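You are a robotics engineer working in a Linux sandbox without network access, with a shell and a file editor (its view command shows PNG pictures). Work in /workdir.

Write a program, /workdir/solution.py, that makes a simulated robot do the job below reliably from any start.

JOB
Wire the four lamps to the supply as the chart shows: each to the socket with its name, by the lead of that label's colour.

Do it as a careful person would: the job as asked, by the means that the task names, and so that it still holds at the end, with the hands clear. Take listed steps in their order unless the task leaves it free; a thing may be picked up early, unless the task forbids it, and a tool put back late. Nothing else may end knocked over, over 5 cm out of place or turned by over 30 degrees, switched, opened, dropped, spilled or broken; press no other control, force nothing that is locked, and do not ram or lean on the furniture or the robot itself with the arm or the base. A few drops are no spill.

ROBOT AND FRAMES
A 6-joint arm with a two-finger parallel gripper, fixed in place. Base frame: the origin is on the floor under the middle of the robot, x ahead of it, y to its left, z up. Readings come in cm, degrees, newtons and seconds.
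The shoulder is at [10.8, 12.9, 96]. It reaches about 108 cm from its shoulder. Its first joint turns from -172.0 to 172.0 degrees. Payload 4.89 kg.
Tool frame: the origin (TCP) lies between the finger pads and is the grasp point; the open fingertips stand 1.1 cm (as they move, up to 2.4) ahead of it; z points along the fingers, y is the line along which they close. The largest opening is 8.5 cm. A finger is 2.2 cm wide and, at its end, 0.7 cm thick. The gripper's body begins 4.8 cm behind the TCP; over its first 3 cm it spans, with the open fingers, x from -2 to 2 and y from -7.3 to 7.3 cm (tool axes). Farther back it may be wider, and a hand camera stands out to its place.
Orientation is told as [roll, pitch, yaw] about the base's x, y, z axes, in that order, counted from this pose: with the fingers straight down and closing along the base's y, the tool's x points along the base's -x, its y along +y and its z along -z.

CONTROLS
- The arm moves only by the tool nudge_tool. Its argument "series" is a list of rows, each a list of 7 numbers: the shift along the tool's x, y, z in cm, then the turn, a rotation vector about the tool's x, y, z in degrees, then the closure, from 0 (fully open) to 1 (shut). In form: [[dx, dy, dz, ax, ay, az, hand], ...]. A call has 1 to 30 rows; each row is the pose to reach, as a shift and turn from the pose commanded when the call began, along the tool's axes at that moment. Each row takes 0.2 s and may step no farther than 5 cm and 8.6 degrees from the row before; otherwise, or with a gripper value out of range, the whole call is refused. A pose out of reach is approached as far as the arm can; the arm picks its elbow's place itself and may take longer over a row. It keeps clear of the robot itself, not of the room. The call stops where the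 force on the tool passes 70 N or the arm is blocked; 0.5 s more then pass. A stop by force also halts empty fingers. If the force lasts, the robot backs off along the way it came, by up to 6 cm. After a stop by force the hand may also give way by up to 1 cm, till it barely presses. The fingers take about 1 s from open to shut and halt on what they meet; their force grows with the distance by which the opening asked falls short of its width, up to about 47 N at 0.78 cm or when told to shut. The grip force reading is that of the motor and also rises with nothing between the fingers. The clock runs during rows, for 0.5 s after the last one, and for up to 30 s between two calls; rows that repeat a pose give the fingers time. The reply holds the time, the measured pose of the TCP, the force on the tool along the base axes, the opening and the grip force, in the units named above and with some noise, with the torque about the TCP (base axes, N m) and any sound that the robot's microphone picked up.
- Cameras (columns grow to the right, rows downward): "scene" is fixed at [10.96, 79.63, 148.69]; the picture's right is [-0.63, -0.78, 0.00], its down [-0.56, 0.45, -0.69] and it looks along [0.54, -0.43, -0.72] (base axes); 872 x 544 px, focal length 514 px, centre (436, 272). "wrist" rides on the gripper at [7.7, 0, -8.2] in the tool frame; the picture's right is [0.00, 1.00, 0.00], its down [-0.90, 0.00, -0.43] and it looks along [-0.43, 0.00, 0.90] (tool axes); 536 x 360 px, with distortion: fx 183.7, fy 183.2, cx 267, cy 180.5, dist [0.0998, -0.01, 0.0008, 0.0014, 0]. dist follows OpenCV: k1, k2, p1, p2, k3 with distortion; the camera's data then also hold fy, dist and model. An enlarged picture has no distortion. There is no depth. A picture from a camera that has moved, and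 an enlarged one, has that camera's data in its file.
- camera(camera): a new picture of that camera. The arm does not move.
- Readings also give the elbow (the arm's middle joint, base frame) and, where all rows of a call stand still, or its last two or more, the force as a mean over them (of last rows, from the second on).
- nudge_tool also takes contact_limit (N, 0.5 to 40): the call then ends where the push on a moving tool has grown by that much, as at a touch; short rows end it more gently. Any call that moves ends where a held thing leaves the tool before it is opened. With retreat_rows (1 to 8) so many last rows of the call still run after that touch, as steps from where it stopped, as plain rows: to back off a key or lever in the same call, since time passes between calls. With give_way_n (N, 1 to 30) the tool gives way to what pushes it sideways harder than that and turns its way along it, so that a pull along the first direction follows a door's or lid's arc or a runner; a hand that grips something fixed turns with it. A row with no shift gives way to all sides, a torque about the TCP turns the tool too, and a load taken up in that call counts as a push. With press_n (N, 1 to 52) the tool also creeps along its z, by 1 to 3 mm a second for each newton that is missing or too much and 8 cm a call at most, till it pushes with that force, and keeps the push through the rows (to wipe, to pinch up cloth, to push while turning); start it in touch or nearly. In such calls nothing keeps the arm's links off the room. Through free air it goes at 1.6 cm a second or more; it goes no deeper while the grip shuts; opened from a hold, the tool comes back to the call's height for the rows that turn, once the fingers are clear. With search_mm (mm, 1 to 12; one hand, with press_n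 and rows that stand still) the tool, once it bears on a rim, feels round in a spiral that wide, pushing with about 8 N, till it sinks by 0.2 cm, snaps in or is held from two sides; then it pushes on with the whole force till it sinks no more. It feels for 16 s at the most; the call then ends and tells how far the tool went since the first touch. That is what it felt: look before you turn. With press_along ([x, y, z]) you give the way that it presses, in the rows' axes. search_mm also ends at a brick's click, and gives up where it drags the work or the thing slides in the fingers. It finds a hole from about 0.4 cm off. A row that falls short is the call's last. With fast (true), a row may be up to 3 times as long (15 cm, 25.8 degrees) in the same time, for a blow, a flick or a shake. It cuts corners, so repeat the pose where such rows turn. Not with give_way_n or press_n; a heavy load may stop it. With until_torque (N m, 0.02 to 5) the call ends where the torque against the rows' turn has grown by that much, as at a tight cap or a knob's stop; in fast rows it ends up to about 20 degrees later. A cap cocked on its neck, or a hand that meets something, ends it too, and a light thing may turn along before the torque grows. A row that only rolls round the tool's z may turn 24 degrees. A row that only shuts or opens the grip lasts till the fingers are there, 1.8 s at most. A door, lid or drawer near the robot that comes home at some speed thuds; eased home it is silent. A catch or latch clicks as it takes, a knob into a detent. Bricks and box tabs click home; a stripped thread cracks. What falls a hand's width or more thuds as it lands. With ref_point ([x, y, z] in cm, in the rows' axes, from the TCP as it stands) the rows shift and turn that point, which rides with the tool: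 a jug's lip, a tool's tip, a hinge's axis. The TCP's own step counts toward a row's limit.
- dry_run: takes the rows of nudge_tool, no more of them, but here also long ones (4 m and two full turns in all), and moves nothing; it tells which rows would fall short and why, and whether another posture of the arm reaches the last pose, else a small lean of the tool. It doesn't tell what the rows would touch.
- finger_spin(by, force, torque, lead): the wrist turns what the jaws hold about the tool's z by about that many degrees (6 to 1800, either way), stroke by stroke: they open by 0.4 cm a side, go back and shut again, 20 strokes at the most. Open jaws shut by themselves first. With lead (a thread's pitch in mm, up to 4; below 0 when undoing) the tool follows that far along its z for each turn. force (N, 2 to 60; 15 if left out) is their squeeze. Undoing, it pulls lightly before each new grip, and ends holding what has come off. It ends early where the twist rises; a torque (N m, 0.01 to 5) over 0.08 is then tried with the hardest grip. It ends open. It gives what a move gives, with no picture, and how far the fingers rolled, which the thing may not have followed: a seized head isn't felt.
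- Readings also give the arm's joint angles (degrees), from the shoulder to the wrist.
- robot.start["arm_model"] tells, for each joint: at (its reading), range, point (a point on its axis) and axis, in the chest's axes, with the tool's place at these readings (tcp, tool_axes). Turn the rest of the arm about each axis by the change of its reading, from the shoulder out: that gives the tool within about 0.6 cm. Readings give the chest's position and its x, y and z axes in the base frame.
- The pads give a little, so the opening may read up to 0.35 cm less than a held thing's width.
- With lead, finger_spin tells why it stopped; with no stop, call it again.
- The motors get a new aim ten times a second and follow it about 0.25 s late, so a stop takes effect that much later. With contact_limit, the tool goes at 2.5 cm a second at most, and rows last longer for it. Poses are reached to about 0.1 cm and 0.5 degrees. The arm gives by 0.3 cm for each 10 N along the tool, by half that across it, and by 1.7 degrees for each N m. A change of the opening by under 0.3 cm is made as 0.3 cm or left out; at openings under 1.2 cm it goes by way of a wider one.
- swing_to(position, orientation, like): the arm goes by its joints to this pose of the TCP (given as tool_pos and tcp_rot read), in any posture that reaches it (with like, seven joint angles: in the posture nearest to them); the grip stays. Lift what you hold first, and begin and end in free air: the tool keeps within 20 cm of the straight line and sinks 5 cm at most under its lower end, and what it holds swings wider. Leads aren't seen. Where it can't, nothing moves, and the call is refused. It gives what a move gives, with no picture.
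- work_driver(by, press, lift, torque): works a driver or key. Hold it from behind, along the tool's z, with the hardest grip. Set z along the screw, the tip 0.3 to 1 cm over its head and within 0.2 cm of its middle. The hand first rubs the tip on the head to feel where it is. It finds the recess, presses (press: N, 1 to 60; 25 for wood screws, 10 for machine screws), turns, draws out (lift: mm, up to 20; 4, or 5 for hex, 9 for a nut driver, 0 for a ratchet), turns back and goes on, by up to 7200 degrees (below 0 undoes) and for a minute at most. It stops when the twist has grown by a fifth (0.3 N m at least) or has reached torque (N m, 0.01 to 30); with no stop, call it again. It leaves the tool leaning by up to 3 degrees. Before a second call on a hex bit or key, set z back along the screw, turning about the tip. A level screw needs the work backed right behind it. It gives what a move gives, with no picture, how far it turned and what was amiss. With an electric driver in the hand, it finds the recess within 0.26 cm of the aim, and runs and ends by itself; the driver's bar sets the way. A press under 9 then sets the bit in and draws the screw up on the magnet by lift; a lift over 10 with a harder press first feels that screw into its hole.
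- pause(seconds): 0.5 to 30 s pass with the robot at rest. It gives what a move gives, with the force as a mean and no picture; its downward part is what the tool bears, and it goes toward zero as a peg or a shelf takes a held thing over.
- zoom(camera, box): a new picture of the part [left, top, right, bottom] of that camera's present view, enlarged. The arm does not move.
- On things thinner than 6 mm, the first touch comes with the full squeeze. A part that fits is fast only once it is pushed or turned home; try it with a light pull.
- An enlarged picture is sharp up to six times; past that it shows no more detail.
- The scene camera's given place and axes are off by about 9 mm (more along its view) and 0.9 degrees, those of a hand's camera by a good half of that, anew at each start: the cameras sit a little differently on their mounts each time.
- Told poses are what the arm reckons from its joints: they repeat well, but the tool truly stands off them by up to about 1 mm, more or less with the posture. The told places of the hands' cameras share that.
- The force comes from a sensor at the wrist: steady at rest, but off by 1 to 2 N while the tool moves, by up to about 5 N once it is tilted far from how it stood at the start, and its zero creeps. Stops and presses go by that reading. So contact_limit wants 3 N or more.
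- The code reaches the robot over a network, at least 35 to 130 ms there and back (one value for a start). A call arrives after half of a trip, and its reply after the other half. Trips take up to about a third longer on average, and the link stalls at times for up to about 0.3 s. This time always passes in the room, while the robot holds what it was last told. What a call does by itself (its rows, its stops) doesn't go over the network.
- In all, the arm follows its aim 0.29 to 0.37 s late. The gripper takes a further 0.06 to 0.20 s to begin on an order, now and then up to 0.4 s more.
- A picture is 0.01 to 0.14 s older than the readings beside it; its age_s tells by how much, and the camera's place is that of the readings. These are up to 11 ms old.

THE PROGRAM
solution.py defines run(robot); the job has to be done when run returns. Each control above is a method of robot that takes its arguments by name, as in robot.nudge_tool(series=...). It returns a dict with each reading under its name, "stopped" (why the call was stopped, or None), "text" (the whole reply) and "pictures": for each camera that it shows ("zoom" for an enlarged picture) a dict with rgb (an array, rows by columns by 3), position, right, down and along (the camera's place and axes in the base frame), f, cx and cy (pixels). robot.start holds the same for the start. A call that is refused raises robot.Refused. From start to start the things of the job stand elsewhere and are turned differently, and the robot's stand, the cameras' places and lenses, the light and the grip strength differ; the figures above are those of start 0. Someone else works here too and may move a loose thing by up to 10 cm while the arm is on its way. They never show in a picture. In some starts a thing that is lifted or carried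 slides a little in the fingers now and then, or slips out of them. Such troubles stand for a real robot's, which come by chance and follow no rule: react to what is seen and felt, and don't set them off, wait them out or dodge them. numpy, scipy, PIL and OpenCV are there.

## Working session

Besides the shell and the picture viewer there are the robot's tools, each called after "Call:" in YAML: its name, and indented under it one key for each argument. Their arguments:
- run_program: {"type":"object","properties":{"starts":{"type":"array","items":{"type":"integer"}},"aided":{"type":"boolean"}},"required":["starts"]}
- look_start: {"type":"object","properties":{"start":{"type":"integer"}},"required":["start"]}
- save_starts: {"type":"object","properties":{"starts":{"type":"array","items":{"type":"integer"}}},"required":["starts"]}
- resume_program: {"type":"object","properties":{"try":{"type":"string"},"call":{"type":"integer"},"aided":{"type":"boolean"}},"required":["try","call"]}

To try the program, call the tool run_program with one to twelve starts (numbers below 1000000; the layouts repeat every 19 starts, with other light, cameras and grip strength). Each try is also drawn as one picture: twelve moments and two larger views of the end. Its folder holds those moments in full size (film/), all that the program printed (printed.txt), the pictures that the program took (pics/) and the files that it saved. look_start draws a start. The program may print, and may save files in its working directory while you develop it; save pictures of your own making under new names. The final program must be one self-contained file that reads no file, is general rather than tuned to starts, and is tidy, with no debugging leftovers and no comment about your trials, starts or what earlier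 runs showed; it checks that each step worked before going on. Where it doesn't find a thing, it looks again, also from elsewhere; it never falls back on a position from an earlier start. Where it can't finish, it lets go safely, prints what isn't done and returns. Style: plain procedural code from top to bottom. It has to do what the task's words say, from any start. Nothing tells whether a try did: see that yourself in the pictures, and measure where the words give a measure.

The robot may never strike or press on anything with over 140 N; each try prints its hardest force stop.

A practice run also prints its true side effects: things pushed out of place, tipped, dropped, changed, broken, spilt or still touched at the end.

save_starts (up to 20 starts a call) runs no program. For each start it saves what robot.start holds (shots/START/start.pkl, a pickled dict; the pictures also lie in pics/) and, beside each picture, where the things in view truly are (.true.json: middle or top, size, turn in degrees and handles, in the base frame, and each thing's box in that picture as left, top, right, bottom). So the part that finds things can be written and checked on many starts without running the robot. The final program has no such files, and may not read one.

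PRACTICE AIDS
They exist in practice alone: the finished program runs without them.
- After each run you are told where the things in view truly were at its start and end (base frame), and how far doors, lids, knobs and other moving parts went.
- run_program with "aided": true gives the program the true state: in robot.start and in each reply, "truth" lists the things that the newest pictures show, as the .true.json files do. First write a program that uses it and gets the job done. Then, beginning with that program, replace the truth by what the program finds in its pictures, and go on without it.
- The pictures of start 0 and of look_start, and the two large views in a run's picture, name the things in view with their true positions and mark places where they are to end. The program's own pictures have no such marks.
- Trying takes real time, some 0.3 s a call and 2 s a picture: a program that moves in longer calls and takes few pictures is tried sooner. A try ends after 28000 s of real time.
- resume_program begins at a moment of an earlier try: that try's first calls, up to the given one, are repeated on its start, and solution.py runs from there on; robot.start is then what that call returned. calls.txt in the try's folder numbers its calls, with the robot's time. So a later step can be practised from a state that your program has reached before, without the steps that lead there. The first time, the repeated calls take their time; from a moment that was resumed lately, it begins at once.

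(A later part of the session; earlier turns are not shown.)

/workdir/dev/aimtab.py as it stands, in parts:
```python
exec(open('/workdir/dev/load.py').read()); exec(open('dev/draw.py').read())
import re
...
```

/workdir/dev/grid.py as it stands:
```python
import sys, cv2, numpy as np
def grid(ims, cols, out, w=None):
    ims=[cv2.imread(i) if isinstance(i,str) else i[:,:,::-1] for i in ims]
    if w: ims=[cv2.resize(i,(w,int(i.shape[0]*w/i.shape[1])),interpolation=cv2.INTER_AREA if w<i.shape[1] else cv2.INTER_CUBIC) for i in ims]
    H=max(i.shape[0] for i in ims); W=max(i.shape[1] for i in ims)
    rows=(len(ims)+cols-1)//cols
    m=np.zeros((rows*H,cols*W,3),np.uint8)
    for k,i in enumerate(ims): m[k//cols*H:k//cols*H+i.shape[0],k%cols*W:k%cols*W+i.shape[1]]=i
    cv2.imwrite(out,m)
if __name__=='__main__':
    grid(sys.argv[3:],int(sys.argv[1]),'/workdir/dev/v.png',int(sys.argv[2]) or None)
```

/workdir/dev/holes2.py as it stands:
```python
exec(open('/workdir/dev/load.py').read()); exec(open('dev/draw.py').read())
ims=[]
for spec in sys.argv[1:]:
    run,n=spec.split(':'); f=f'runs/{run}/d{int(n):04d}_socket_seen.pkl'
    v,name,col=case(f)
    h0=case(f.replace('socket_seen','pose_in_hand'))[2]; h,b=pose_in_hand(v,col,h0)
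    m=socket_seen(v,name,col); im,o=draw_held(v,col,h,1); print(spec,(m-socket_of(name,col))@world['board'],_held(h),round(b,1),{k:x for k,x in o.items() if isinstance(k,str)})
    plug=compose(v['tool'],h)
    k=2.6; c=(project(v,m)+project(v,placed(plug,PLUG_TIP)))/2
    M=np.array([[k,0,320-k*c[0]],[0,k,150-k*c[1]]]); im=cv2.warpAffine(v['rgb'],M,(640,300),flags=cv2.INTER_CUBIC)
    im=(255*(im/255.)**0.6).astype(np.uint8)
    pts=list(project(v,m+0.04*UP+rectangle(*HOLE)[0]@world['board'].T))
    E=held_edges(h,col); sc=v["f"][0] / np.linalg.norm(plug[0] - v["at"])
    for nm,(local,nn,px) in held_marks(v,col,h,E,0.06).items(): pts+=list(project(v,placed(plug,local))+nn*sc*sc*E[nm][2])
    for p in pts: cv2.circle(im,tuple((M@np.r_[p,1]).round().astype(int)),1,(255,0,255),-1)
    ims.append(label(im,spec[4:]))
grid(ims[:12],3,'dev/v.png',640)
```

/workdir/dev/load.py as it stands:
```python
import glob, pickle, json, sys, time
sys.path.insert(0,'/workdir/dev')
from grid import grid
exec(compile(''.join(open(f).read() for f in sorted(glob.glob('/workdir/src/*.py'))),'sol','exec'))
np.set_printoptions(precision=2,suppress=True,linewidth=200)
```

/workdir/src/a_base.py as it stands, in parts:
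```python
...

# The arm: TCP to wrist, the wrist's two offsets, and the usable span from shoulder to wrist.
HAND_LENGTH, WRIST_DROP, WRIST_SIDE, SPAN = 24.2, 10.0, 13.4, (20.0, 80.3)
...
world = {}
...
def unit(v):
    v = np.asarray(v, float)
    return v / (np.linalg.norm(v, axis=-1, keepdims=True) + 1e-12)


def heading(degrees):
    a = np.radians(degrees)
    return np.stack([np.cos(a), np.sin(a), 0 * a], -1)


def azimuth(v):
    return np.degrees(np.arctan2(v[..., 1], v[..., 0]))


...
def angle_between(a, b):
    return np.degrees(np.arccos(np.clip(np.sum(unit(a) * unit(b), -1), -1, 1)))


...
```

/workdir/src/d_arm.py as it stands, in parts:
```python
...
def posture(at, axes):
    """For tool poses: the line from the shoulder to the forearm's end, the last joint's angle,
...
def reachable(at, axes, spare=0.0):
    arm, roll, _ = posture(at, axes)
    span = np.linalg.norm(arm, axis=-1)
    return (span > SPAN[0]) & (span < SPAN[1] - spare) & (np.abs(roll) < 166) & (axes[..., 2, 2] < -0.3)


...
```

```bash
cd /workdir; cat > /tmp/t.py <<'EOF'
exec(open('/workdir/dev/load.py').read())
out,st=pickle.load(open('runs/019_start2/dry.pkl','rb')); world.update(st)
print(world['shoulder'])
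import re,collections
print(collections.Counter(re.sub(r'[\d.]+','#',t) for _,t,_ in out))
R=[]
for pose,t,p in out:
    arm,roll,bend=posture(*pose); w=pose[0]-HAND_LENGTH*pose[1][:,2]-world['shoulder']
    R.append(('body' in t,'reach' in t[:25],np.hypot(*w[:2]),w[2],np.linalg.norm(arm),np.hypot(*arm[:2]),np.hypot(*bend[:2]),roll,bool(reachable(*pose)),np.round(p),t[20:120]))
for r in sorted(R,key=lambda r:r[2])[:90]: print(*[f'{x:.1f}' if isinstance(x,float) else x for x in r])
print([r for r in sorted(R,key=lambda r:r[2])[90:] if not r[1]])
EOF
python3 /tmp/t.py
```

```text
[ 6.01  0.   96.01]
Counter({'every row is in reach': 208, "would fall short: row # (row #: the arm would meet the robot's body; short by # cm and # degrees; another posture of the arm reaches the last pose)": 22, "would fall short: row # (row #: the arm would meet the robot's body; short by # cm and # degrees; no clear posture reaches the last pose from here; it does with the tool turned by [-#, -#, -#] degrees about the base axes)": 14, "would fall short: row # (row #: the arm would meet the robot's body; short by # cm and # degrees; no clear posture reaches the last pose from here; it does with the tool turned by [-#, #, #] degrees about the base axes)": 6, "would fall short: row # (row #: the arm would meet the robot's body; short by # cm and # degrees; no clear posture reaches the last pose from here; it does with the tool turned by [-#, #, -#] degrees about the base axes)": 6, "would fall short: row # (row #: the arm would meet the robot's body; short by # cm and # degrees; no clear posture reaches the last pose from here; it does with the tool turned by [#, #, #] degrees about the base axes)": 4})
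True False 11.4 12.8 21.0 7.6 13.5 -140.0 True [ -2. -20.  24.  12. -63.] w 1 (row 1: the arm would meet the robot's body; short by 4.7 cm and 16.0 degrees; no clear posture 
True False 12.6 20.5 15.9 7.6 14.7 -43.2 False [ -2. -19.  32.  -7. -64.] w 1 (row 1: the arm would meet the robot's body; short by 2.1 cm and 8.0 degrees; no clear posture r
True False 12.7 -1.6 8.8 6.0 14.0 -156.8 False [ -5. -21.   9.  25. -61.] w 1 (row 1: the arm would meet the robot's body; short by 11.2 cm and 24.0 degrees; no clear posture
True False 15.5 7.1 3.5 1.4 13.5 -62.2 False [  1. -17.  16.   3. -57.] w 1 (row 1: the arm would meet the robot's body; short by 5.6 cm and 15.0 degrees; no clear posture 
True False 16.2 12.6 5.7 2.5 13.6 -33.2 False [ -1. -14.  24.  -0. -63.] w 1 (row 1: the arm would meet the robot's body; short by 3.0 cm and 13.0 degrees; another posture o
True False 16.4 -5.9 1.7 0.4 13.4 -119.4 False [ -4. -18.   4.  27. -61.] w 1 (row 1: the arm would meet the robot's body; short by 11.3 cm and 24.0 degrees; no clear posture
False True 16.9 27.0 19.6 4.1 14.0 -15.4 False [ -2. -17.  35. -10. -54.] h
False True 17.2 20.8 21.4 0.9 13.4 -94.0 True [-16. -21.  28.  45. -54.] h
True False 18.0 8.4 14.5 3.8 13.9 -132.2 False [  6. -21.  17.  19. -57.] w 1 (row 1: the arm would meet the robot's body; short by 4.9 cm and 13.0 degrees; no clear posture 
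False True 18.5 22.5 17.4 4.5 14.1 -47.6 False [ 11. -16.  31.  -9. -58.] h
False True 19.4 30.7 31.8 4.1 14.0 -97.1 True [  7. -22.  34.  14. -41.] h
True False 19.5 6.1 8.7 8.4 15.8 -3.3 False [-12. -17.  14.  -1. -55.] w 1 (row 1: the arm would meet the robot's body; short by 6.2 cm and 14.0 degrees; no clear posture 
True False 19.6 -0.3 13.2 9.5 16.4 -1.8 False [  8. -15.  10. -32. -61.] w 1 (row 1: the arm would meet the robot's body; short by 6.5 cm and 18.0 degrees; no clear posture 
False True 19.6 14.4 21.1 6.2 14.7 -132.7 True [  5. -21.  24.  25. -58.] h
True False 19.9 9.3 8.5 8.3 15.8 14.0 False [ -3. -19.  16. -30. -52.] w 1 (row 1: the arm would meet the robot's body; short by 4.8 cm and 12.0 degrees; another posture o
True False 20.0 3.9 8.8 8.1 15.7 -4.8 False [-11. -17.  10.  -3. -48.] w 1 (row 1: the arm would meet the robot's body; short by 6.9 cm and 12.0 degrees; another posture o
True False 20.7 3.6 9.7 8.9 16.1 15.5 False [ -8. -20.  10. -22. -49.] w 1 (row 1: the arm would meet the robot's body; short by 7.6 cm and 15.0 degrees; another posture o
True False 20.9 5.5 7.0 6.8 15.0 -52.5 False [ 17. -22.   8. -19. -38.] w 1 (row 1: the arm would meet the robot's body; short by 7.2 cm and 9.0 degrees; another posture of
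True False 21.0 6.7 9.2 6.1 14.7 -92.3 False [  7. -21.   9.  17. -36.] w 1 (row 1: the arm would meet the robot's body; short by 5.5 cm and 8.0 degrees; another posture of
True False 21.1 1.1 10.2 8.7 16.0 22.8 False [ -7. -22.   6. -28. -44.] w 1 (row 1: the arm would meet the robot's body; short by 9.0 cm and 14.0 degrees; another posture o
True False 21.2 13.4 12.3 11.3 17.5 6.0 False [ -1. -14.  23. -25. -60.] w 1 (row 1: the arm would meet the robot's body; short by 1.5 cm and 7.0 degrees; no clear posture r
True False 21.3 29.6 24.7 9.0 16.1 -15.8 True [-15. -18.  34.  12. -43.] w 1 (row 1: the arm would meet the robot's body; short by 8.6 cm and 17.0 degrees; another posture o
True False 21.4 16.3 13.9 11.5 17.7 17.1 False [-13. -20.  27. -16. -63.] w 1 (row 1: the arm would meet the robot's body; short by 11.7 cm and 34.0 degrees; no clear posture
True False 21.5 17.6 14.7 11.6 17.8 11.0 False [-11. -17.  28. -14. -61.] w 1 (row 1: the arm would meet the robot's body; short by 8.4 cm and 27.0 degrees; no clear posture 
True False 21.6 9.1 10.7 10.6 17.1 10.4 False [ 11. -18.  16. -49. -52.] w 1 (row 1: the arm would meet the robot's body; short by 4.1 cm and 12.0 degrees; another posture o
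True False 21.7 -1.1 14.8 11.5 17.6 4.6 False [ 13. -16.   7. -45. -56.] w 1 (row 1: the arm would meet the robot's body; short by 5.7 cm and 14.0 degrees; another posture o
False True 21.9 23.2 20.3 8.6 15.9 -8.1 True [ -5. -20.  24. -12. -29.] h
False True 22.1 21.6 22.6 7.6 15.4 -86.2 True [  1. -20.  24.  28. -34.] h
True False 22.3 15.9 15.0 8.5 15.9 -50.7 False [ 10. -19.  18.  -6. -33.] w 1 (row 1: the arm would meet the robot's body; short by 0.3 cm and 0.0 degrees; no clear posture r
False True 22.3 23.4 21.3 8.7 16.0 -61.3 True [ 23. -20.  31. -18. -55.] h
True False 22.5 10.5 11.0 8.9 16.1 -37.2 False [-15. -21.  12.  26. -30.] w 1 (row 1: the arm would meet the robot's body; short by 3.1 cm and 4.0 degrees; another posture of
True False 22.5 11.4 11.9 11.1 17.4 5.3 False [-18. -19.  17.   2. -46.] w 1 (row 1: the arm would meet the robot's body; short by 3.8 cm and 6.0 degrees; no clear posture r
False True 22.6 25.1 25.1 8.3 15.8 -76.4 True [ 10. -19.  28.   8. -38.] h
True False 22.9 3.1 8.9 8.6 15.9 -84.4 False [ -2. -12.  14.  29. -62.] w 1 (row 1: the arm would meet the robot's body; short by 3.9 cm and 13.0 degrees; another posture o
True False 23.1 9.9 11.6 10.9 17.3 -34.2 False [-23. -18.  16.  38. -48.] w 1 (row 1: the arm would meet the robot's body; short by 3.8 cm and 7.0 degrees; another posture of
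False True 23.3 12.7 21.0 10.6 17.1 -134.7 True [  0. -22.  19.  47. -51.] h
True False 23.4 13.0 14.2 9.5 16.4 -63.4 False [  7. -18.  14.   8. -32.] w 1 (row 1: the arm would meet the robot's body; short by 0.7 cm and 1.0 degrees; no clear posture r
True False 23.4 24.6 23.4 9.8 16.6 -31.9 True [-14. -22.  24.  22. -23.] w 1 (row 1: the arm would meet the robot's body; short by 7.3 cm and 9.0 degrees; no clear posture r
False True 23.4 21.7 20.5 10.0 16.7 -6.0 True [ -2. -20.  21. -19. -23.] h
False True 23.4 21.0 19.0 10.7 17.1 -47.3 False [ 18. -16.  27. -13. -50.] h
True False 23.6 5.8 11.9 11.9 17.9 -9.2 False [  3. -14.  10. -20. -42.] w 1 (row 1: the arm would meet the robot's body; short by 2.9 cm and 6.0 degrees; no clear posture r
False True 23.7 35.2 34.1 9.8 16.6 -50.5 True [ -4. -20.  35.  19. -23.] h
True False 23.8 29.0 25.2 12.9 18.6 -7.8 True [-26. -20.  35.  25. -48.] w 1 (row 1: the arm would meet the robot's body; short by 18.1 cm and 30.0 degrees; another posture 
False True 23.8 13.3 15.1 14.4 19.6 -12.8 False [ 28. -19.  23. -46. -60.] h
True False 23.9 3.6 10.3 10.3 16.9 -51.7 False [-20. -22.   5.  46. -33.] w 1 (row 1: the arm would meet the robot's body; short by 6.0 cm and 9.0 degrees; another posture of
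False True 24.1 19.1 18.1 11.5 17.7 -43.6 False [ 15. -15.  24. -12. -46.] h
False True 24.4 14.8 20.0 10.6 17.1 -106.2 True [  6. -17.  21.  27. -51.] h
False True 24.6 11.4 15.5 15.2 20.3 -12.3 False [-17. -10.  21.  16. -59.] h
False True 24.6 19.4 21.2 10.7 17.2 -82.0 True [ 17. -16.  28.   3. -58.] h
False True 24.8 15.6 16.4 14.3 19.6 -3.5 False [  8. -11.  22. -29. -49.] h
True False 24.9 1.9 11.1 11.0 17.4 -81.0 False [ 18. -22.   4.   1. -36.] w 1 (row 1: the arm would meet the robot's body; short by 6.6 cm and 7.0 degrees; another posture of
True False 24.9 2.8 13.3 13.0 18.6 -20.1 False [-26. -21.   6.  33. -39.] w 1 (row 1: the arm would meet the robot's body; short by 6.4 cm and 8.0 degrees; another posture of
False True 24.9 16.2 16.6 13.2 18.8 -12.1 False [ 19. -18.  19. -40. -39.] h
True False 25.1 0.4 15.8 14.3 19.6 -7.7 False [-20. -15.   6.  15. -47.] w 1 (row 1: the arm would meet the robot's body; short by 1.1 cm and 2.0 degrees; another posture of
True False 25.2 5.3 13.4 13.3 18.9 -45.7 False [-12.  -9.  14.  31. -58.] w 1 (row 1: the arm would meet the robot's body; short by 2.0 cm and 6.0 degrees; another posture of
False True 25.3 5.3 16.7 16.4 21.2 -16.0 False [ -5.  -5.  17.   5. -64.] h
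False True 25.4 21.1 22.4 11.8 17.9 -54.1 True [ -8. -20.  20.  30. -20.] h
True False 25.5 4.7 12.7 12.7 18.5 -33.1 False [-14. -16.   6.  24. -32.] w 1 (row 1: the arm would meet the robot's body; short by 2.9 cm and 4.0 degrees; no clear posture r
False True 25.6 5.4 16.7 16.4 21.2 10.5 False [ -2. -10.  15. -28. -59.] h
True False 25.7 -7.3 23.3 16.9 21.6 12.3 True [-18. -15.   4.  -6. -63.] w 1 (row 1: the arm would meet the robot's body; short by 4.3 cm and 8.0 degrees; another posture of
True False 25.8 6.2 12.9 12.3 18.2 -48.3 False [ -3. -19.   5.  18. -19.] w 1 (row 1: the arm would meet the robot's body; short by 1.6 cm and 1.0 degrees; no clear posture r
False True 26.3 11.1 16.2 15.8 20.7 25.6 False [ -3. -15.  19. -37. -54.] h
False True 26.3 30.9 31.0 13.0 18.7 -65.8 True [ -1. -12.  35.  25. -42.] h
False True 26.3 9.9 17.1 12.8 18.5 -99.9 False [ 25. -21.  20.  -4. -62.] h
False True 26.5 -0.9 18.8 16.7 21.4 2.9 False [-23. -15.   6.  10. -52.] h
False True 26.5 19.3 20.4 17.1 21.8 -10.3 True [ 27. -15.  28. -43. -57.] h
False True 26.6 8.1 16.6 16.6 21.3 -26.9 False [ -2.  -5.  18.  10. -60.] h
True False 26.6 6.1 13.8 13.0 18.7 -64.8 False [ -7. -19.   5.  37. -22.] w 1 (row 1: the arm would meet the robot's body; short by 1.0 cm and 1.0 degrees; no clear posture r
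False True 26.8 29.9 30.4 13.6 19.1 -39.2 True [  6. -18.  29.  -3. -21.] h
False True 27.0 9.7 15.7 15.2 20.3 -34.1 False [-22. -14.  14.  37. -44.] h
False True 27.1 15.3 18.4 16.4 21.2 17.7 False [-17. -16.  21. -10. -47.] h
False True 27.3 27.6 26.8 15.7 20.6 -40.8 True [-13.  -9.  34.  30. -51.] h
True False 27.4 25.6 25.6 15.2 20.2 10.0 True [ -8. -15.  27. -18. -30.] w 1 (row 1: the arm would meet the robot's body; short by 4.0 cm and 9.0 degrees; no clear posture r
False True 27.4 8.9 16.5 16.3 21.1 14.3 False [-10. -13.  13. -18. -42.] h
False True 27.4 28.6 28.8 14.7 19.9 -11.8 True [ 10. -17.  28. -29. -23.] h
False True 27.5 16.9 19.6 16.8 21.5 -1.5 False [-13. -11.  21.  -0. -44.] h
False True 27.7 25.6 31.2 14.5 19.7 -105.1 True [  3. -14.  33.  36. -54.] h
False True 27.7 9.6 19.3 19.3 23.5 3.7 False [  4.  -6.  20. -27. -60.] h
False True 27.8 16.3 19.6 15.0 20.1 -22.9 False [ 14. -18.  16. -27. -23.] h
False True 27.8 12.9 18.1 17.0 21.6 -6.1 False [-22. -14.  17.  16. -42.] h
False True 28.0 17.0 20.1 15.4 20.4 -41.3 True [-13. -14.  19.  30. -33.] h
False True 28.0 -2.4 20.0 17.6 22.1 -22.0 True [ 25. -14.   4. -32. -51.] h
False True 28.2 5.2 18.6 18.5 22.8 -1.4 False [ 24. -14.  12. -48. -51.] h
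False True 28.4 36.1 36.4 15.6 20.6 -21.0 True [  4. -16.  35. -11. -21.] h
False True 28.5 3.7 15.4 15.2 20.3 -75.0 False [ -7. -16.   4.  44. -27.] h
False True 28.5 10.5 18.3 15.2 20.3 -88.2 False [ 11. -13.  17.  21. -50.] h
False True 28.9 1.2 18.3 17.6 22.1 14.9 False [  5. -12.   4. -40. -39.] h
False True 29.1 18.6 22.0 18.5 22.8 17.9 True [ -7. -11.  23. -25. -45.] h
False True 29.3 2.2 16.2 16.1 20.9 -88.1 False [ -9. -11.   9.  50. -53.] h
False True 29.4 17.3 21.5 18.6 22.9 -39.5 True [-16.  -7.  26.  36. -58.] h
[(True, False, np.float64(29.833125954457447), np.float64(25.335919765549534), np.float64(28.621251425126868), np.float64(16.909328967705406), np.float64(21.575110802452002), np.float64(-39.14566383781342), True, array([-13., -18.,  24.,  31., -17.]), "w 1 (row 1: the arm would meet the robot's body; short by 3.5 cm and 6.0 degrees; no clear posture r"), (True, False, np.float64(31.017253867443557), np.float64(23.70577243404493), np.float64(26.700797415914387), np.float64(20.815812516737477), np.float64(24.75597000183925), np.float64(28.820155584357405), True, array([-20., -15.,  31., -16., -53.]), "w 1 (row 1: the arm would meet the robot's body; short by 11.3 cm and 26.0 degrees; another posture "), (True, False, np.float64(31.34519765370804), np.float64(27.552020938584477), np.float64(29.751491701202838), np.float64(20.005088581240656), np.float64(24.078280028757977), np.float64(-12.547729287377438), True, array([-18., -11.,  30.,  15., -35.]), "w 1 (row 1: the arm would meet the robot's body; short by 3.9 cm and 7.0 degrees; no clear posture r"), (True, False, np.float64(31.625690837959695), np.float64(33.182643127668925), np.float64(34.17003458626552), np.float64(20.57189647219688), np.float64(24.55123060994675), np.float64(1.7693808664380897),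 True, array([-22., -13.,  36.,  10., -36.]), "w 1 (row 1: the arm would meet the robot's body; short by 9.8 cm and 14.0 degrees; no clear posture "), (True, False, np.float64(31.875878804580243), np.float64(32.4797628477756), np.float64(35.42357760712629), np.float64(19.318991746046436), np.float64(23.51134709207047), np.float64(0.5580726973199334), True, array([-21., -20.,  31.,  11., -16.]), "w 1 (row 1: the arm would meet the robot's body; short by 11.0 cm and 7.0 degrees; no clear posture "), (True, False, np.float64(33.200909645469245), np.float64(25.81234442331261), np.float64(29.866052525694094), np.float64(22.908071641675953), np.float64(26.539399886586693), np.float64(34.32525943634038), True, array([-18., -12.,  33., -25., -54.]), "w 1 (row 1: the arm would meet the robot's body; short by 8.5 cm and 24.0 degrees; another posture o"), (True, False, np.float64(34.02809038419103), np.float64(30.29397294461566), np.float64(33.78681601395493), np.float64(22.88840124529632), np.float64(26.522422807233923), np.float64(20.544759521304705), True, array([-21., -12.,  33.,  -8., -36.]), "w 1 (row 1: the arm would meet the robot's body; short by 7.4 cm and 11.0 degrees; no clear posture "), (True, False, np.float64(34.9561509766358), np.float64(25.588075753952893), np.float64(31.36747257627449), np.float64(23.55200943767284), np.float64(27.097179715834457), np.float64(49.85521919535809), True, array([-28., -21.,  32., -17., -49.]), "w 1 (row 1: the arm would meet the robot's body; short by 19.7 cm and 29.0 degrees; no clear posture"), (True, False, np.float64(35.36112982391505), np.float64(35.43346736551477), np.float64(40.3050266798992), np.float64(23.00038097097154), np.float64(26.61911953483491), np.float64(29.65079530398576), True, array([-11., -14.,  34., -30., -16.]),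 "w 1 (row 1: the arm would meet the robot's body; short by 3.2 cm and 6.0 degrees; no clear posture r"), (True, False, np.float64(36.880349092324), np.float64(30.131009082829152), np.float64(37.746028747067825), np.float64(24.455351400959838), np.float64(27.88591422464805), np.float64(79.08170426552887), True, array([-17., -19.,  35., -50., -47.]), "w 1 (row 1: the arm would meet the robot's body; short by 13.2 cm and 36.0 degrees; no clear posture"), (True, False, np.float64(44.43950139065224), np.float64(21.343316432339904), np.float64(37.54105926204218), np.float64(34.06803107265364), np.float64(36.60861566854575), np.float64(51.874704150148105), True, array([-14.,  -4.,  33., -48., -65.]), "w 1 (row 1: the arm would meet the robot's body; short by 0.4 cm and 2.0 degrees; no clear posture r"), (True, False, np.float64(48.68255764883896), np.float64(-5.660211192415829), np.float64(37.9015888891319), np.float64(37.062879407921756), np.float64(39.41087451460764), np.float64(74.96392433324903), True, array([-26.,  -9.,   5., -43., -61.]), "w 1 (row 1: the arm would meet the robot's body; short by 1.2 cm and 2.0 degrees; no clear posture r")]
```

```bash
cd /workdir; cat > /tmp/t.py <<'EOF'
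exec(open('/workdir/dev/load.py').read())
out,st=pickle.load(open('runs/019_start2/dry.pkl','rb')); world.update(st)
import matplotlib; matplotlib.use('Agg'); import matplotlib.pyplot as plt
fig,ax=plt.subplots(1,3,figsize=(19,7))
for pose,t,p in out:
    arm,roll,bend=posture(*pose); w=pose[0]-HAND_LENGTH*pose[1][:,2]-world['shoulder']; bad='body' in t
    c='r' if bad else 'g'
    if w[2]>17: ax[0].plot(w[0],w[1],c+'o'); ax[1].plot(azimuth(w)-np.degrees(np.arcsin(min(13.4/np.hypot(*w[:2]),1))),np.linalg.norm(arm),c+'o')
    else: ax[2].plot(np.hypot(*bend[:2]),bend[2],c+'o')
plt.savefig('dev/v.png')
print(json.load(open('runs/019_start2/pics/000_scene.json')))
EOF
python3 /tmp/t.py
```

```text
Traceback (most recent call last):
  File "/tmp/t.py", line 3, in <module>
    import matplotlib; matplotlib.use('Agg'); import matplotlib.pyplot as plt
    ^^^^^^^^^^^^^^^^^
ModuleNotFoundError: No module named 'matplotlib'
```

View /workdir/dev/v.png

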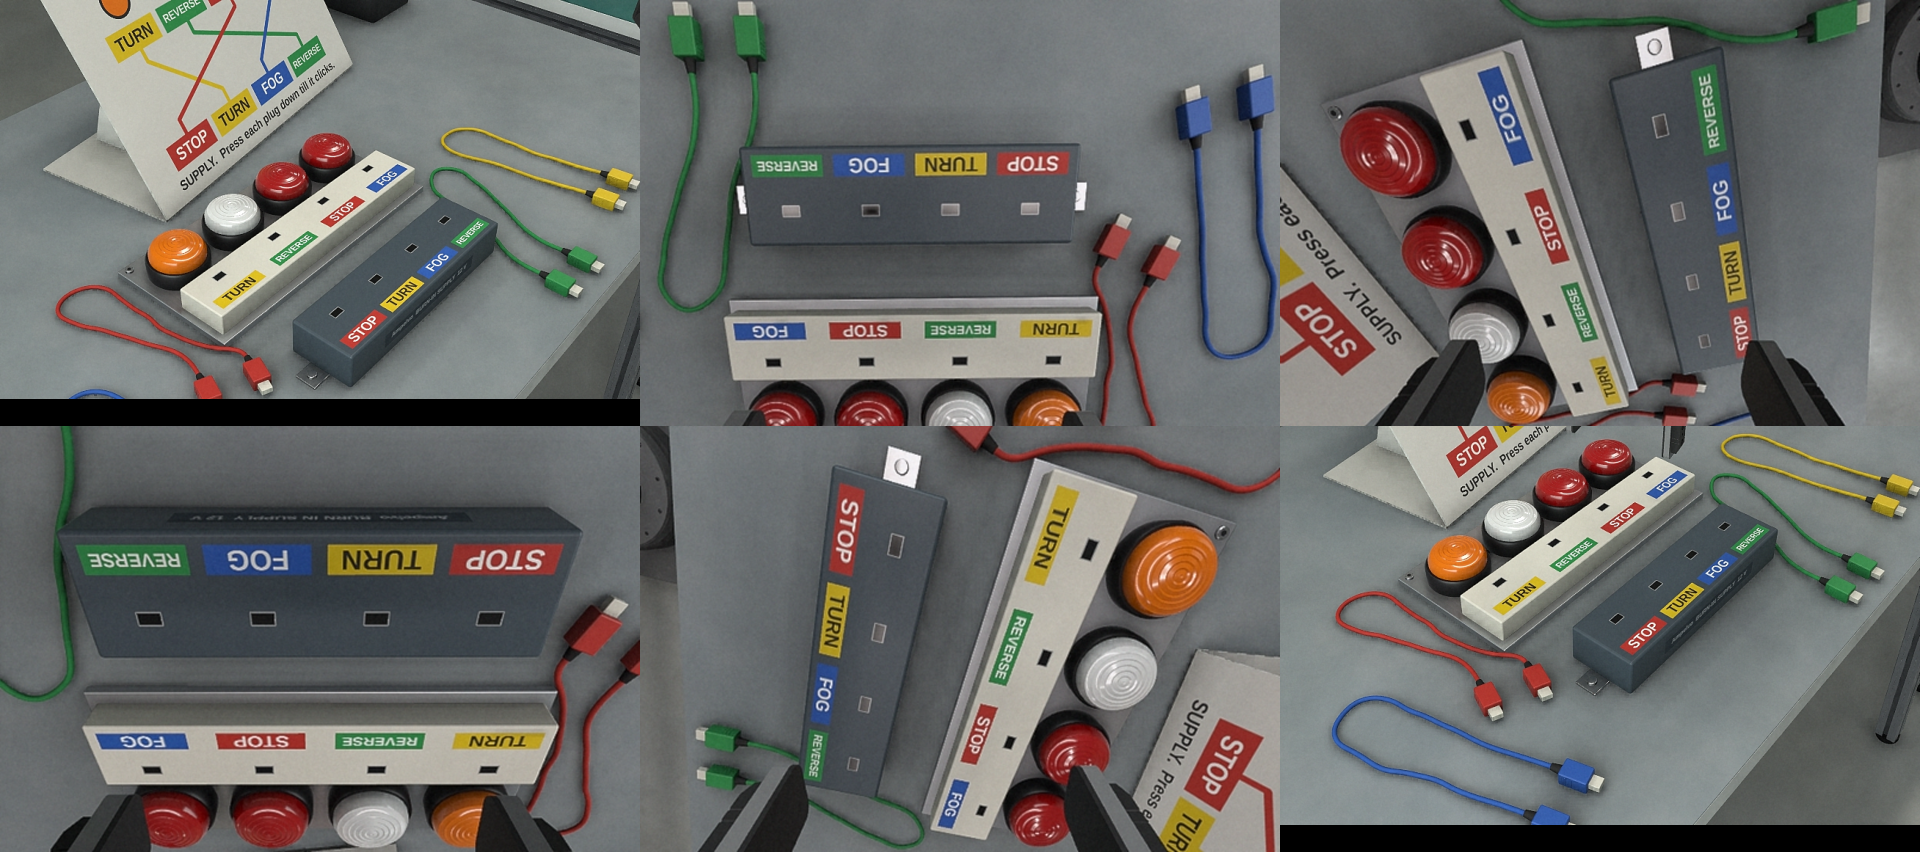

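```bash
cd /workdir; cat > /tmp/t.py <<'EOF'
exec(open('/workdir/dev/load.py').read())
out,st=pickle.load(open('runs/019_start2/dry.pkl','rb')); world.update(st)
im=np.full((700,1400,3),255,np.uint8)
for k in range(0,70,10):
    for o in (0,700):
        cv2.line(im,(o+100+k*9,0),(o+100+k*9,700),(200,200,200)); cv2.line(im,(o,600-k*9),(o+700,600-k*9),(200,200,200))
for pose,t,p in out:
    arm,roll,bend=posture(*pose); w=pose[0]-HAND_LENGTH*pose[1][:,2]-world['shoulder']; bad='body' in t
    c=(0,0,255) if bad else (0,160,0)
    if w[2]>17: cv2.circle(im,(int(100+9*w[0]),int(600-9*w[1])),4,c,-1)
    else: cv2.circle(im,(int(800+9*np.hypot(*bend[:2])),int(400-9*bend[2])),4,c,-1)
    if bad and w[2]>17: print(w.round(),arm.round(),bend.round(),round(azimuth(w)-np.degrees(np.arcsin(min(13.4/np.hypot(*w[:2]),1)))),t[60:100])
cv2.imwrite('dev/v.png',im)
print(json.load(open('runs/019_start2/pics/000_scene.json')))
EOF
python3 /tmp/t.py
```

```text
[ 9. 22. 25.] [ 8.  5. 21.] [ 1. 17. 21.] 33 's body; short by 7.3 cm and 9.0 degrees
[14. 26. 25.] [14. 10. 23.] [ 6. 21. 23.] 35 's body; short by 3.5 cm and 6.0 degrees
[ 3. 34. 30.] [11. 20. 25.] [-1. 26. 25.] 62 's body; short by 7.4 cm and 11.0 degree
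[13. 33. 35.] [16. 16. 33.] [ 6. 26. 33.] 46 's body; short by 3.2 cm and 6.0 degrees
[-1. 24. 29.] [ 7. 11. 22.] [-5. 18. 22.] 59 's body; short by 18.1 cm and 30.0 degre
[-6. 36. 30.] [ 5. 24. 29.] [-8. 27. 29.] 78 's body; short by 13.2 cm and 36.0 degre
[-0. 22. 18.] [7. 9. 9.] [-4. 17.  9.] 53 's body; short by 8.4 cm and 27.0 degree
[10. 25. 26.] [12.  9. 21.] [ 3. 20. 21.] 39 's body; short by 4.0 cm and 9.0 degrees
[-13.  32.  26.] [ 0. 24. 21.] [-13.  24.  21.] 90 's body; short by 19.7 cm and 29.0 degre
[ 3. 44. 21.] [12. 32. 16.] [-0. 37. 16.] 69 's body; short by 0.4 cm and 2.0 degrees
[ 4. 31. 33.] [11. 17. 27.] [ 0. 25. 27.] 57 's body; short by 9.8 cm and 14.0 degree
[-2. 33. 26.] [ 8. 21. 19.] [-5. 26. 19.] 69 's body; short by 8.5 cm and 24.0 degree
[ 6. 21. 30.] [ 7.  5. 23.] [-1. 16. 23.] 36 's body; short by 8.6 cm and 17.0 degree
[-4. 31. 24.] [ 6. 20. 17.] [-6. 24. 17.] 72 's body; short by 11.3 cm and 26.0 degre
[10. 30. 28.] [14. 14. 22.] [ 5. 24. 22.] 45 's body; short by 3.9 cm and 7.0 degrees
[ 5. 32. 32.] [11. 16. 30.] [-0. 24. 30.] 56 's body; short by 11.0 cm and 7.0 degree
[ 6. 11. 20.] [-7.  3. 14.] [-1. 15. 14.] -27 's body; short by 2.1 cm and 8.0 degrees
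{'position': [82.14, -14.51, 161.41], 'right': [0.8808, 0.4734, 0.0], 'down': [0.3757, -0.699, -0.6084], 'along': [-0.288, 0.5359, -0.7936], 'f': 524.3, 'cx': 436.0, 'cy': 272.0, 'age_s': 0.061}
```

View /workdir/dev/v.png

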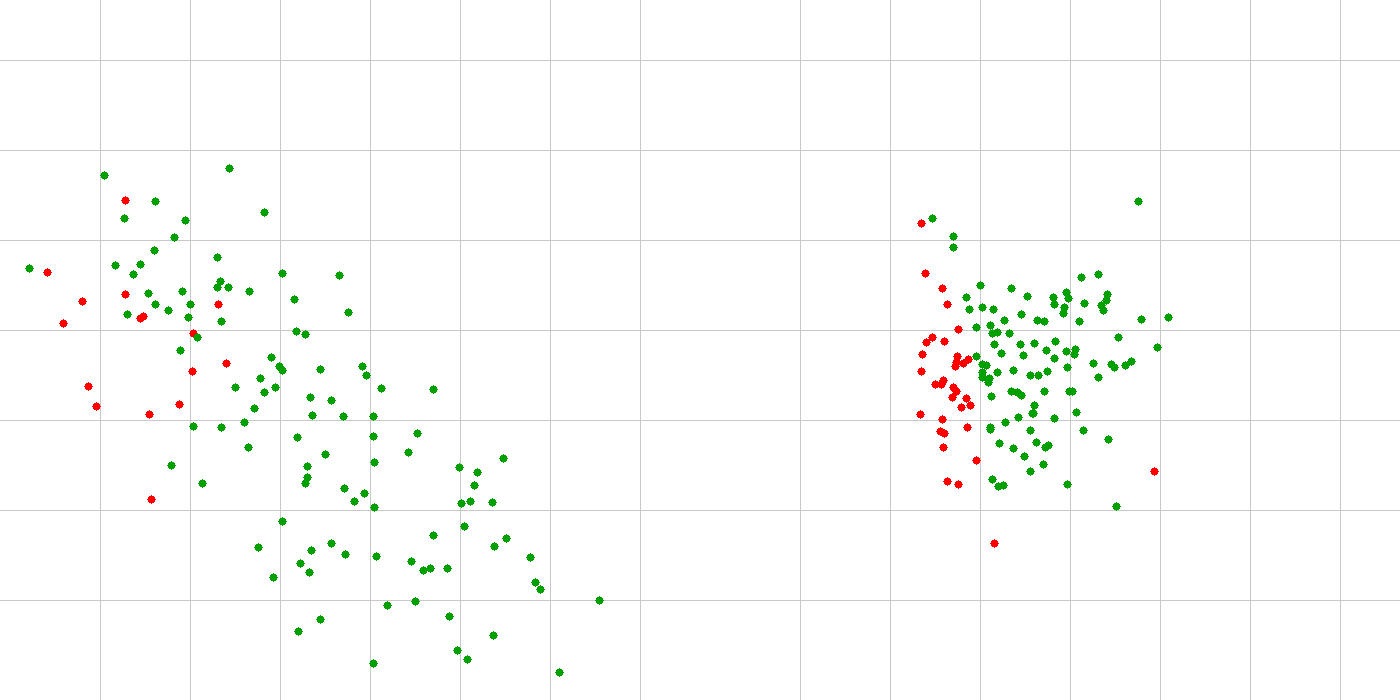

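```bash
cd /workdir; cat > /tmp/t.py <<'EOF'
exec(open('/workdir/dev/load.py').read())
out,st=pickle.load(open('runs/019_start2/dry.pkl','rb')); world.update(st)
S=pickle.load(open('shots/2/start.pkl','rb')); print(S['arm_model'])
R=[]
for pose,t,p in out:
    arm,roll,bend=posture(*pose); w=pose[0]-HAND_LENGTH*pose[1][:,2]-world['shoulder']; bad='body' in t
    az=azimuth(w)-np.degrees(np.arcsin(min(13.4/np.hypot(*w[:2]),1))); f=heading(az); side=heading(az+90)
    d=np.linalg.norm(arm); el=np.degrees(np.arctan2(arm[2],arm@f)); up=el+np.degrees(np.arccos((42.5**2+d*d-39.2**2)/(2*42.5*d)))
    o=unit(np.cross(pose[1][:,2],side)); 
    if np.hypot(*bend[:2])>20 or w[2]>17: R.append((bad,round(az),round(up),round(d),round(angle_between(pose[1][:,2],side)),round(np.degrees(np.arctan2(o[2],o@f))),round(roll),w.round(),t[68:130] if bad else ''))
for r in sorted(R,key=lambda r:-r[2])[:75]: print(*r)
print([r for r in sorted(R,key=lambda r:-r[2])[75:] if r[0]])
EOF
python3 /tmp/t.py
```

```text
{'at': [48.89, -8.69, 0.0, 116.85, 108.08, 90.01, 48.87], 'range': [[-170.0, 170.0], [-95.0, 112.0], [0.0, 0.0], [2.0, 164.0], [-66.0, 273.0], [-170.0, 170.0], [-175.0, 175.0]], 'point': [[6.0, 0.0, 0.0], [-4.4, 9.07, 0.0], [-4.4, 9.07, 0.0], [1.25, -4.38, 42.01], [25.74, 23.69, 29.8], [16.18, 32.04, 29.8], [22.74, 39.56, 19.78]], 'axis': [[0.0, 0.0, 1.0], [-0.7534, 0.6576, 0.0], [0.0, 0.0, 0.0], [-0.7534, 0.6576, 0.0], [0.7534, -0.6576, 0.0], [-0.6576, -0.7534, 0.0014], [-0.0007, -0.0012, -1.0]], 'slides': [False, False, False, False, False, False, False], 'tcp': [22.73, 39.54, 5.58], 'tool_axes': [[-1.0, -0.0002, 0.0007], [-0.0002, 1.0, -0.0012], [-0.0007, -0.0012, -1.0]]}
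True -27 186 16 35 41 -43 [ 6. 11. 20.]  short by 2.1 cm and 8.0 degrees; no clear posture reaches the
False -2 154 21 36 -3 -94 [11. 13. 21.] 
False 9 145 20 70 52 -15 [ 8. 15. 27.] 
False -36 144 32 49 -5 -97 [19.  2. 31.] 
False -28 142 17 41 35 -48 [18.  6. 22.] 
False -14 136 23 56 2 -86 [20.  9. 22.] 
False -26 136 25 53 8 -76 [22.  4. 25.] 
False 11 134 34 72 15 -51 [17. 17. 35.] 
True 36 134 25 76 41 -16 [ 6. 21. 30.]  short by 8.6 cm and 17.0 degrees; another posture of the arm 
False 24 132 20 86 28 -8 [10. 19. 23.] 
False -46 132 21 39 23 -61 [22. -3. 23.] 
True 33 131 23 77 20 -32 [ 9. 22. 25.]  short by 7.3 cm and 9.0 degrees; no clear posture reaches the
False -1 127 31 51 16 -66 [23. 13. 31.] 
False 20 127 20 87 23 -6 [14. 19. 22.] 
False -38 126 21 33 7 -82 [25. -2. 19.] 
False 1 126 30 77 16 -39 [23. 14. 30.] 
True 59 124 25 81 48 -8 [-1. 24. 29.]  short by 18.1 cm and 30.0 degrees; another posture of the arm
False -18 124 31 37 -12 -105 [27.  5. 26.] 
False 19 124 22 73 12 -54 [16. 20. 21.] 
False 11 124 36 82 19 -21 [22. 18. 36.] 
False 3 123 29 85 23 -12 [23. 15. 29.] 
False -27 123 19 49 31 -47 [23.  3. 21.] 
False 6 120 32 74 15 -47 [25. 16. 30.] 
False -5 120 35 57 -1 -92 [28. 11. 30.] 
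True 39 119 26 96 30 10 [10. 25. 26.]  short by 4.0 cm and 9.0 degrees; no clear posture reaches the
False -17 119 37 68 -8 -110 [31.  5. 31.] 
False 22 118 27 51 36 -41 [17. 21. 28.] 
True 35 117 29 79 13 -39 [14. 26. 25.]  short by 3.5 cm and 6.0 degrees; no clear posture reaches the
False -3 117 35 69 12 -59 [29. 12. 32.] 
False -21 117 18 55 31 -44 [24.  5. 19.] 
False -6 117 37 82 14 -28 [31. 10. 34.] 
True 56 117 35 90 16 1 [ 5. 32. 32.]  short by 11.0 cm and 7.0 degrees; no clear posture reaches th
False -38 116 32 38 -20 -115 [30. -7. 23.] 
False -26 116 36 43 -19 -115 [32. -1. 27.] 
False 31 115 38 73 20 -39 [19. 27. 35.] 
True 57 113 34 91 36 2 [ 4. 31. 33.]  short by 9.8 cm and 14.0 degrees; no clear posture reaches th
True 46 112 40 98 14 30 [13. 33. 35.]  short by 3.2 cm and 6.0 degrees; no clear posture reaches the
False -23 112 39 71 -3 -100 [35. -0. 31.] 
False 27 112 33 87 29 -6 [20. 26. 31.] 
False 28 111 32 97 23 17 [20. 26. 28.] 
False -15 111 36 51 9 -76 [35.  4. 30.] 
False 3 111 34 91 17 3 [31. 15. 29.] 
True 45 111 30 82 34 -13 [10. 30. 28.]  short by 3.9 cm and 7.0 degrees; no clear posture reaches the
True 62 108 34 104 33 21 [ 3. 34. 30.]  short by 7.4 cm and 11.0 degrees; no clear posture reaches th
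True 78 108 38 136 8 79 [-6. 36. 30.]  short by 13.2 cm and 36.0 degrees; no clear posture reaches t
False -6 107 20 81 21 -23 [26. 11. 16.] 
False 29 107 20 67 24 -41 [15. 24. 17.] 
False 18 107 31 83 19 -20 [26. 22. 25.] 
False 25 106 25 94 26 7 [20. 24. 21.] 
False -16 105 35 69 0 -91 [37.  3. 24.] 
True 53 105 15 109 59 11 [-0. 22. 18.]  short by 8.4 cm and 27.0 degrees; no clear posture reaches th
False 50 105 32 85 36 -7 [10. 33. 28.] 
False -17 105 34 40 -20 -116 [36.  3. 20.] 
False 44 105 26 72 34 -24 [11. 29. 23.] 
False 20 104 40 93 24 8 [30. 25. 34.] 
False 16 103 26 79 41 -12 [24. 20. 23.] 
True 90 103 31 131 29 50 [-13.  32.  26.]  short by 19.7 cm and 29.0 degrees; no clear posture reaches t
False 9 103 35 99 43 9 [30. 18. 31.] 
False 5 103 37 77 27 -24 [34. 16. 31.] 
True 69 103 30 127 42 34 [-2. 33. 26.]  short by 8.5 cm and 24.0 degrees; another posture of the arm 
True 72 103 27 122 44 29 [-4. 31. 24.]  short by 11.3 cm and 26.0 degrees; another posture of the arm
False 19 102 28 79 40 -13 [23. 22. 24.] 
False 37 102 39 99 15 30 [22. 33. 30.] 
False -2 102 25 69 50 -16 [27. 12. 23.] 
False -10 101 33 74 -4 -104 [37.  7. 20.] 
False -8 101 42 62 11 -67 [40.  8. 32.] 
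False 60 101 27 118 44 26 [ 3. 32. 23.] 
False 12 101 31 36 13 -74 [30. 20. 22.] 
False -23 101 18 40 1 -88 [28.  3. 11.] 
False 28 101 23 86 30 -7 [18. 25. 18.] 
False 43 101 29 119 37 33 [13. 31. 24.] 
False -17 100 20 75 55 -10 [26.  6. 19.] 
False 62 100 32 141 31 52 [ 4. 36. 25.] 
False -28 100 37 53 2 -86 [40. -6. 25.] 
False 33 100 33 89 26 -3 [22. 30. 25.] 
[(True, 69, 83, 38, 149, 34, 52, array([ 3., 44., 21.]), ' short by 0.4 cm and 2.0 degrees; no clear posture reaches the'), (True, 85, 46, 38, 150, 13, 75, array([-9., 48., -6.]), ' short by 1.2 cm and 2.0 degrees; no clear posture reaches the'), (True, 64, 22, 23, 112, 60, 12, array([-3., 26., -7.]), ' short by 4.3 cm and 8.0 degrees; another posture of the arm r')]/tmp/t.py:8: RuntimeWarning: invalid value encountered in arccos
  d=np.linalg.norm(arm); el=np.degrees(np.arctan2(arm[2],arm@f)); up=el+np.degrees(np.arccos((42.5**2+d*d-39.2**2)/(2*42.5*d)))
```

```bash
cd /workdir; awk '/^\[ 108/,/^\[ 209/' runs/018_start2/printed.txt | grep -v "  fit " | cut -c1-180; python3 dev/holes2.py 018_start2:127 018_start2:145 018_start2:161 018_start2:176 018_start2:193 018_start7:448 018_start7:463 018_start7:188 018_start7:232 > /dev/null
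```

```text
(no output)
```

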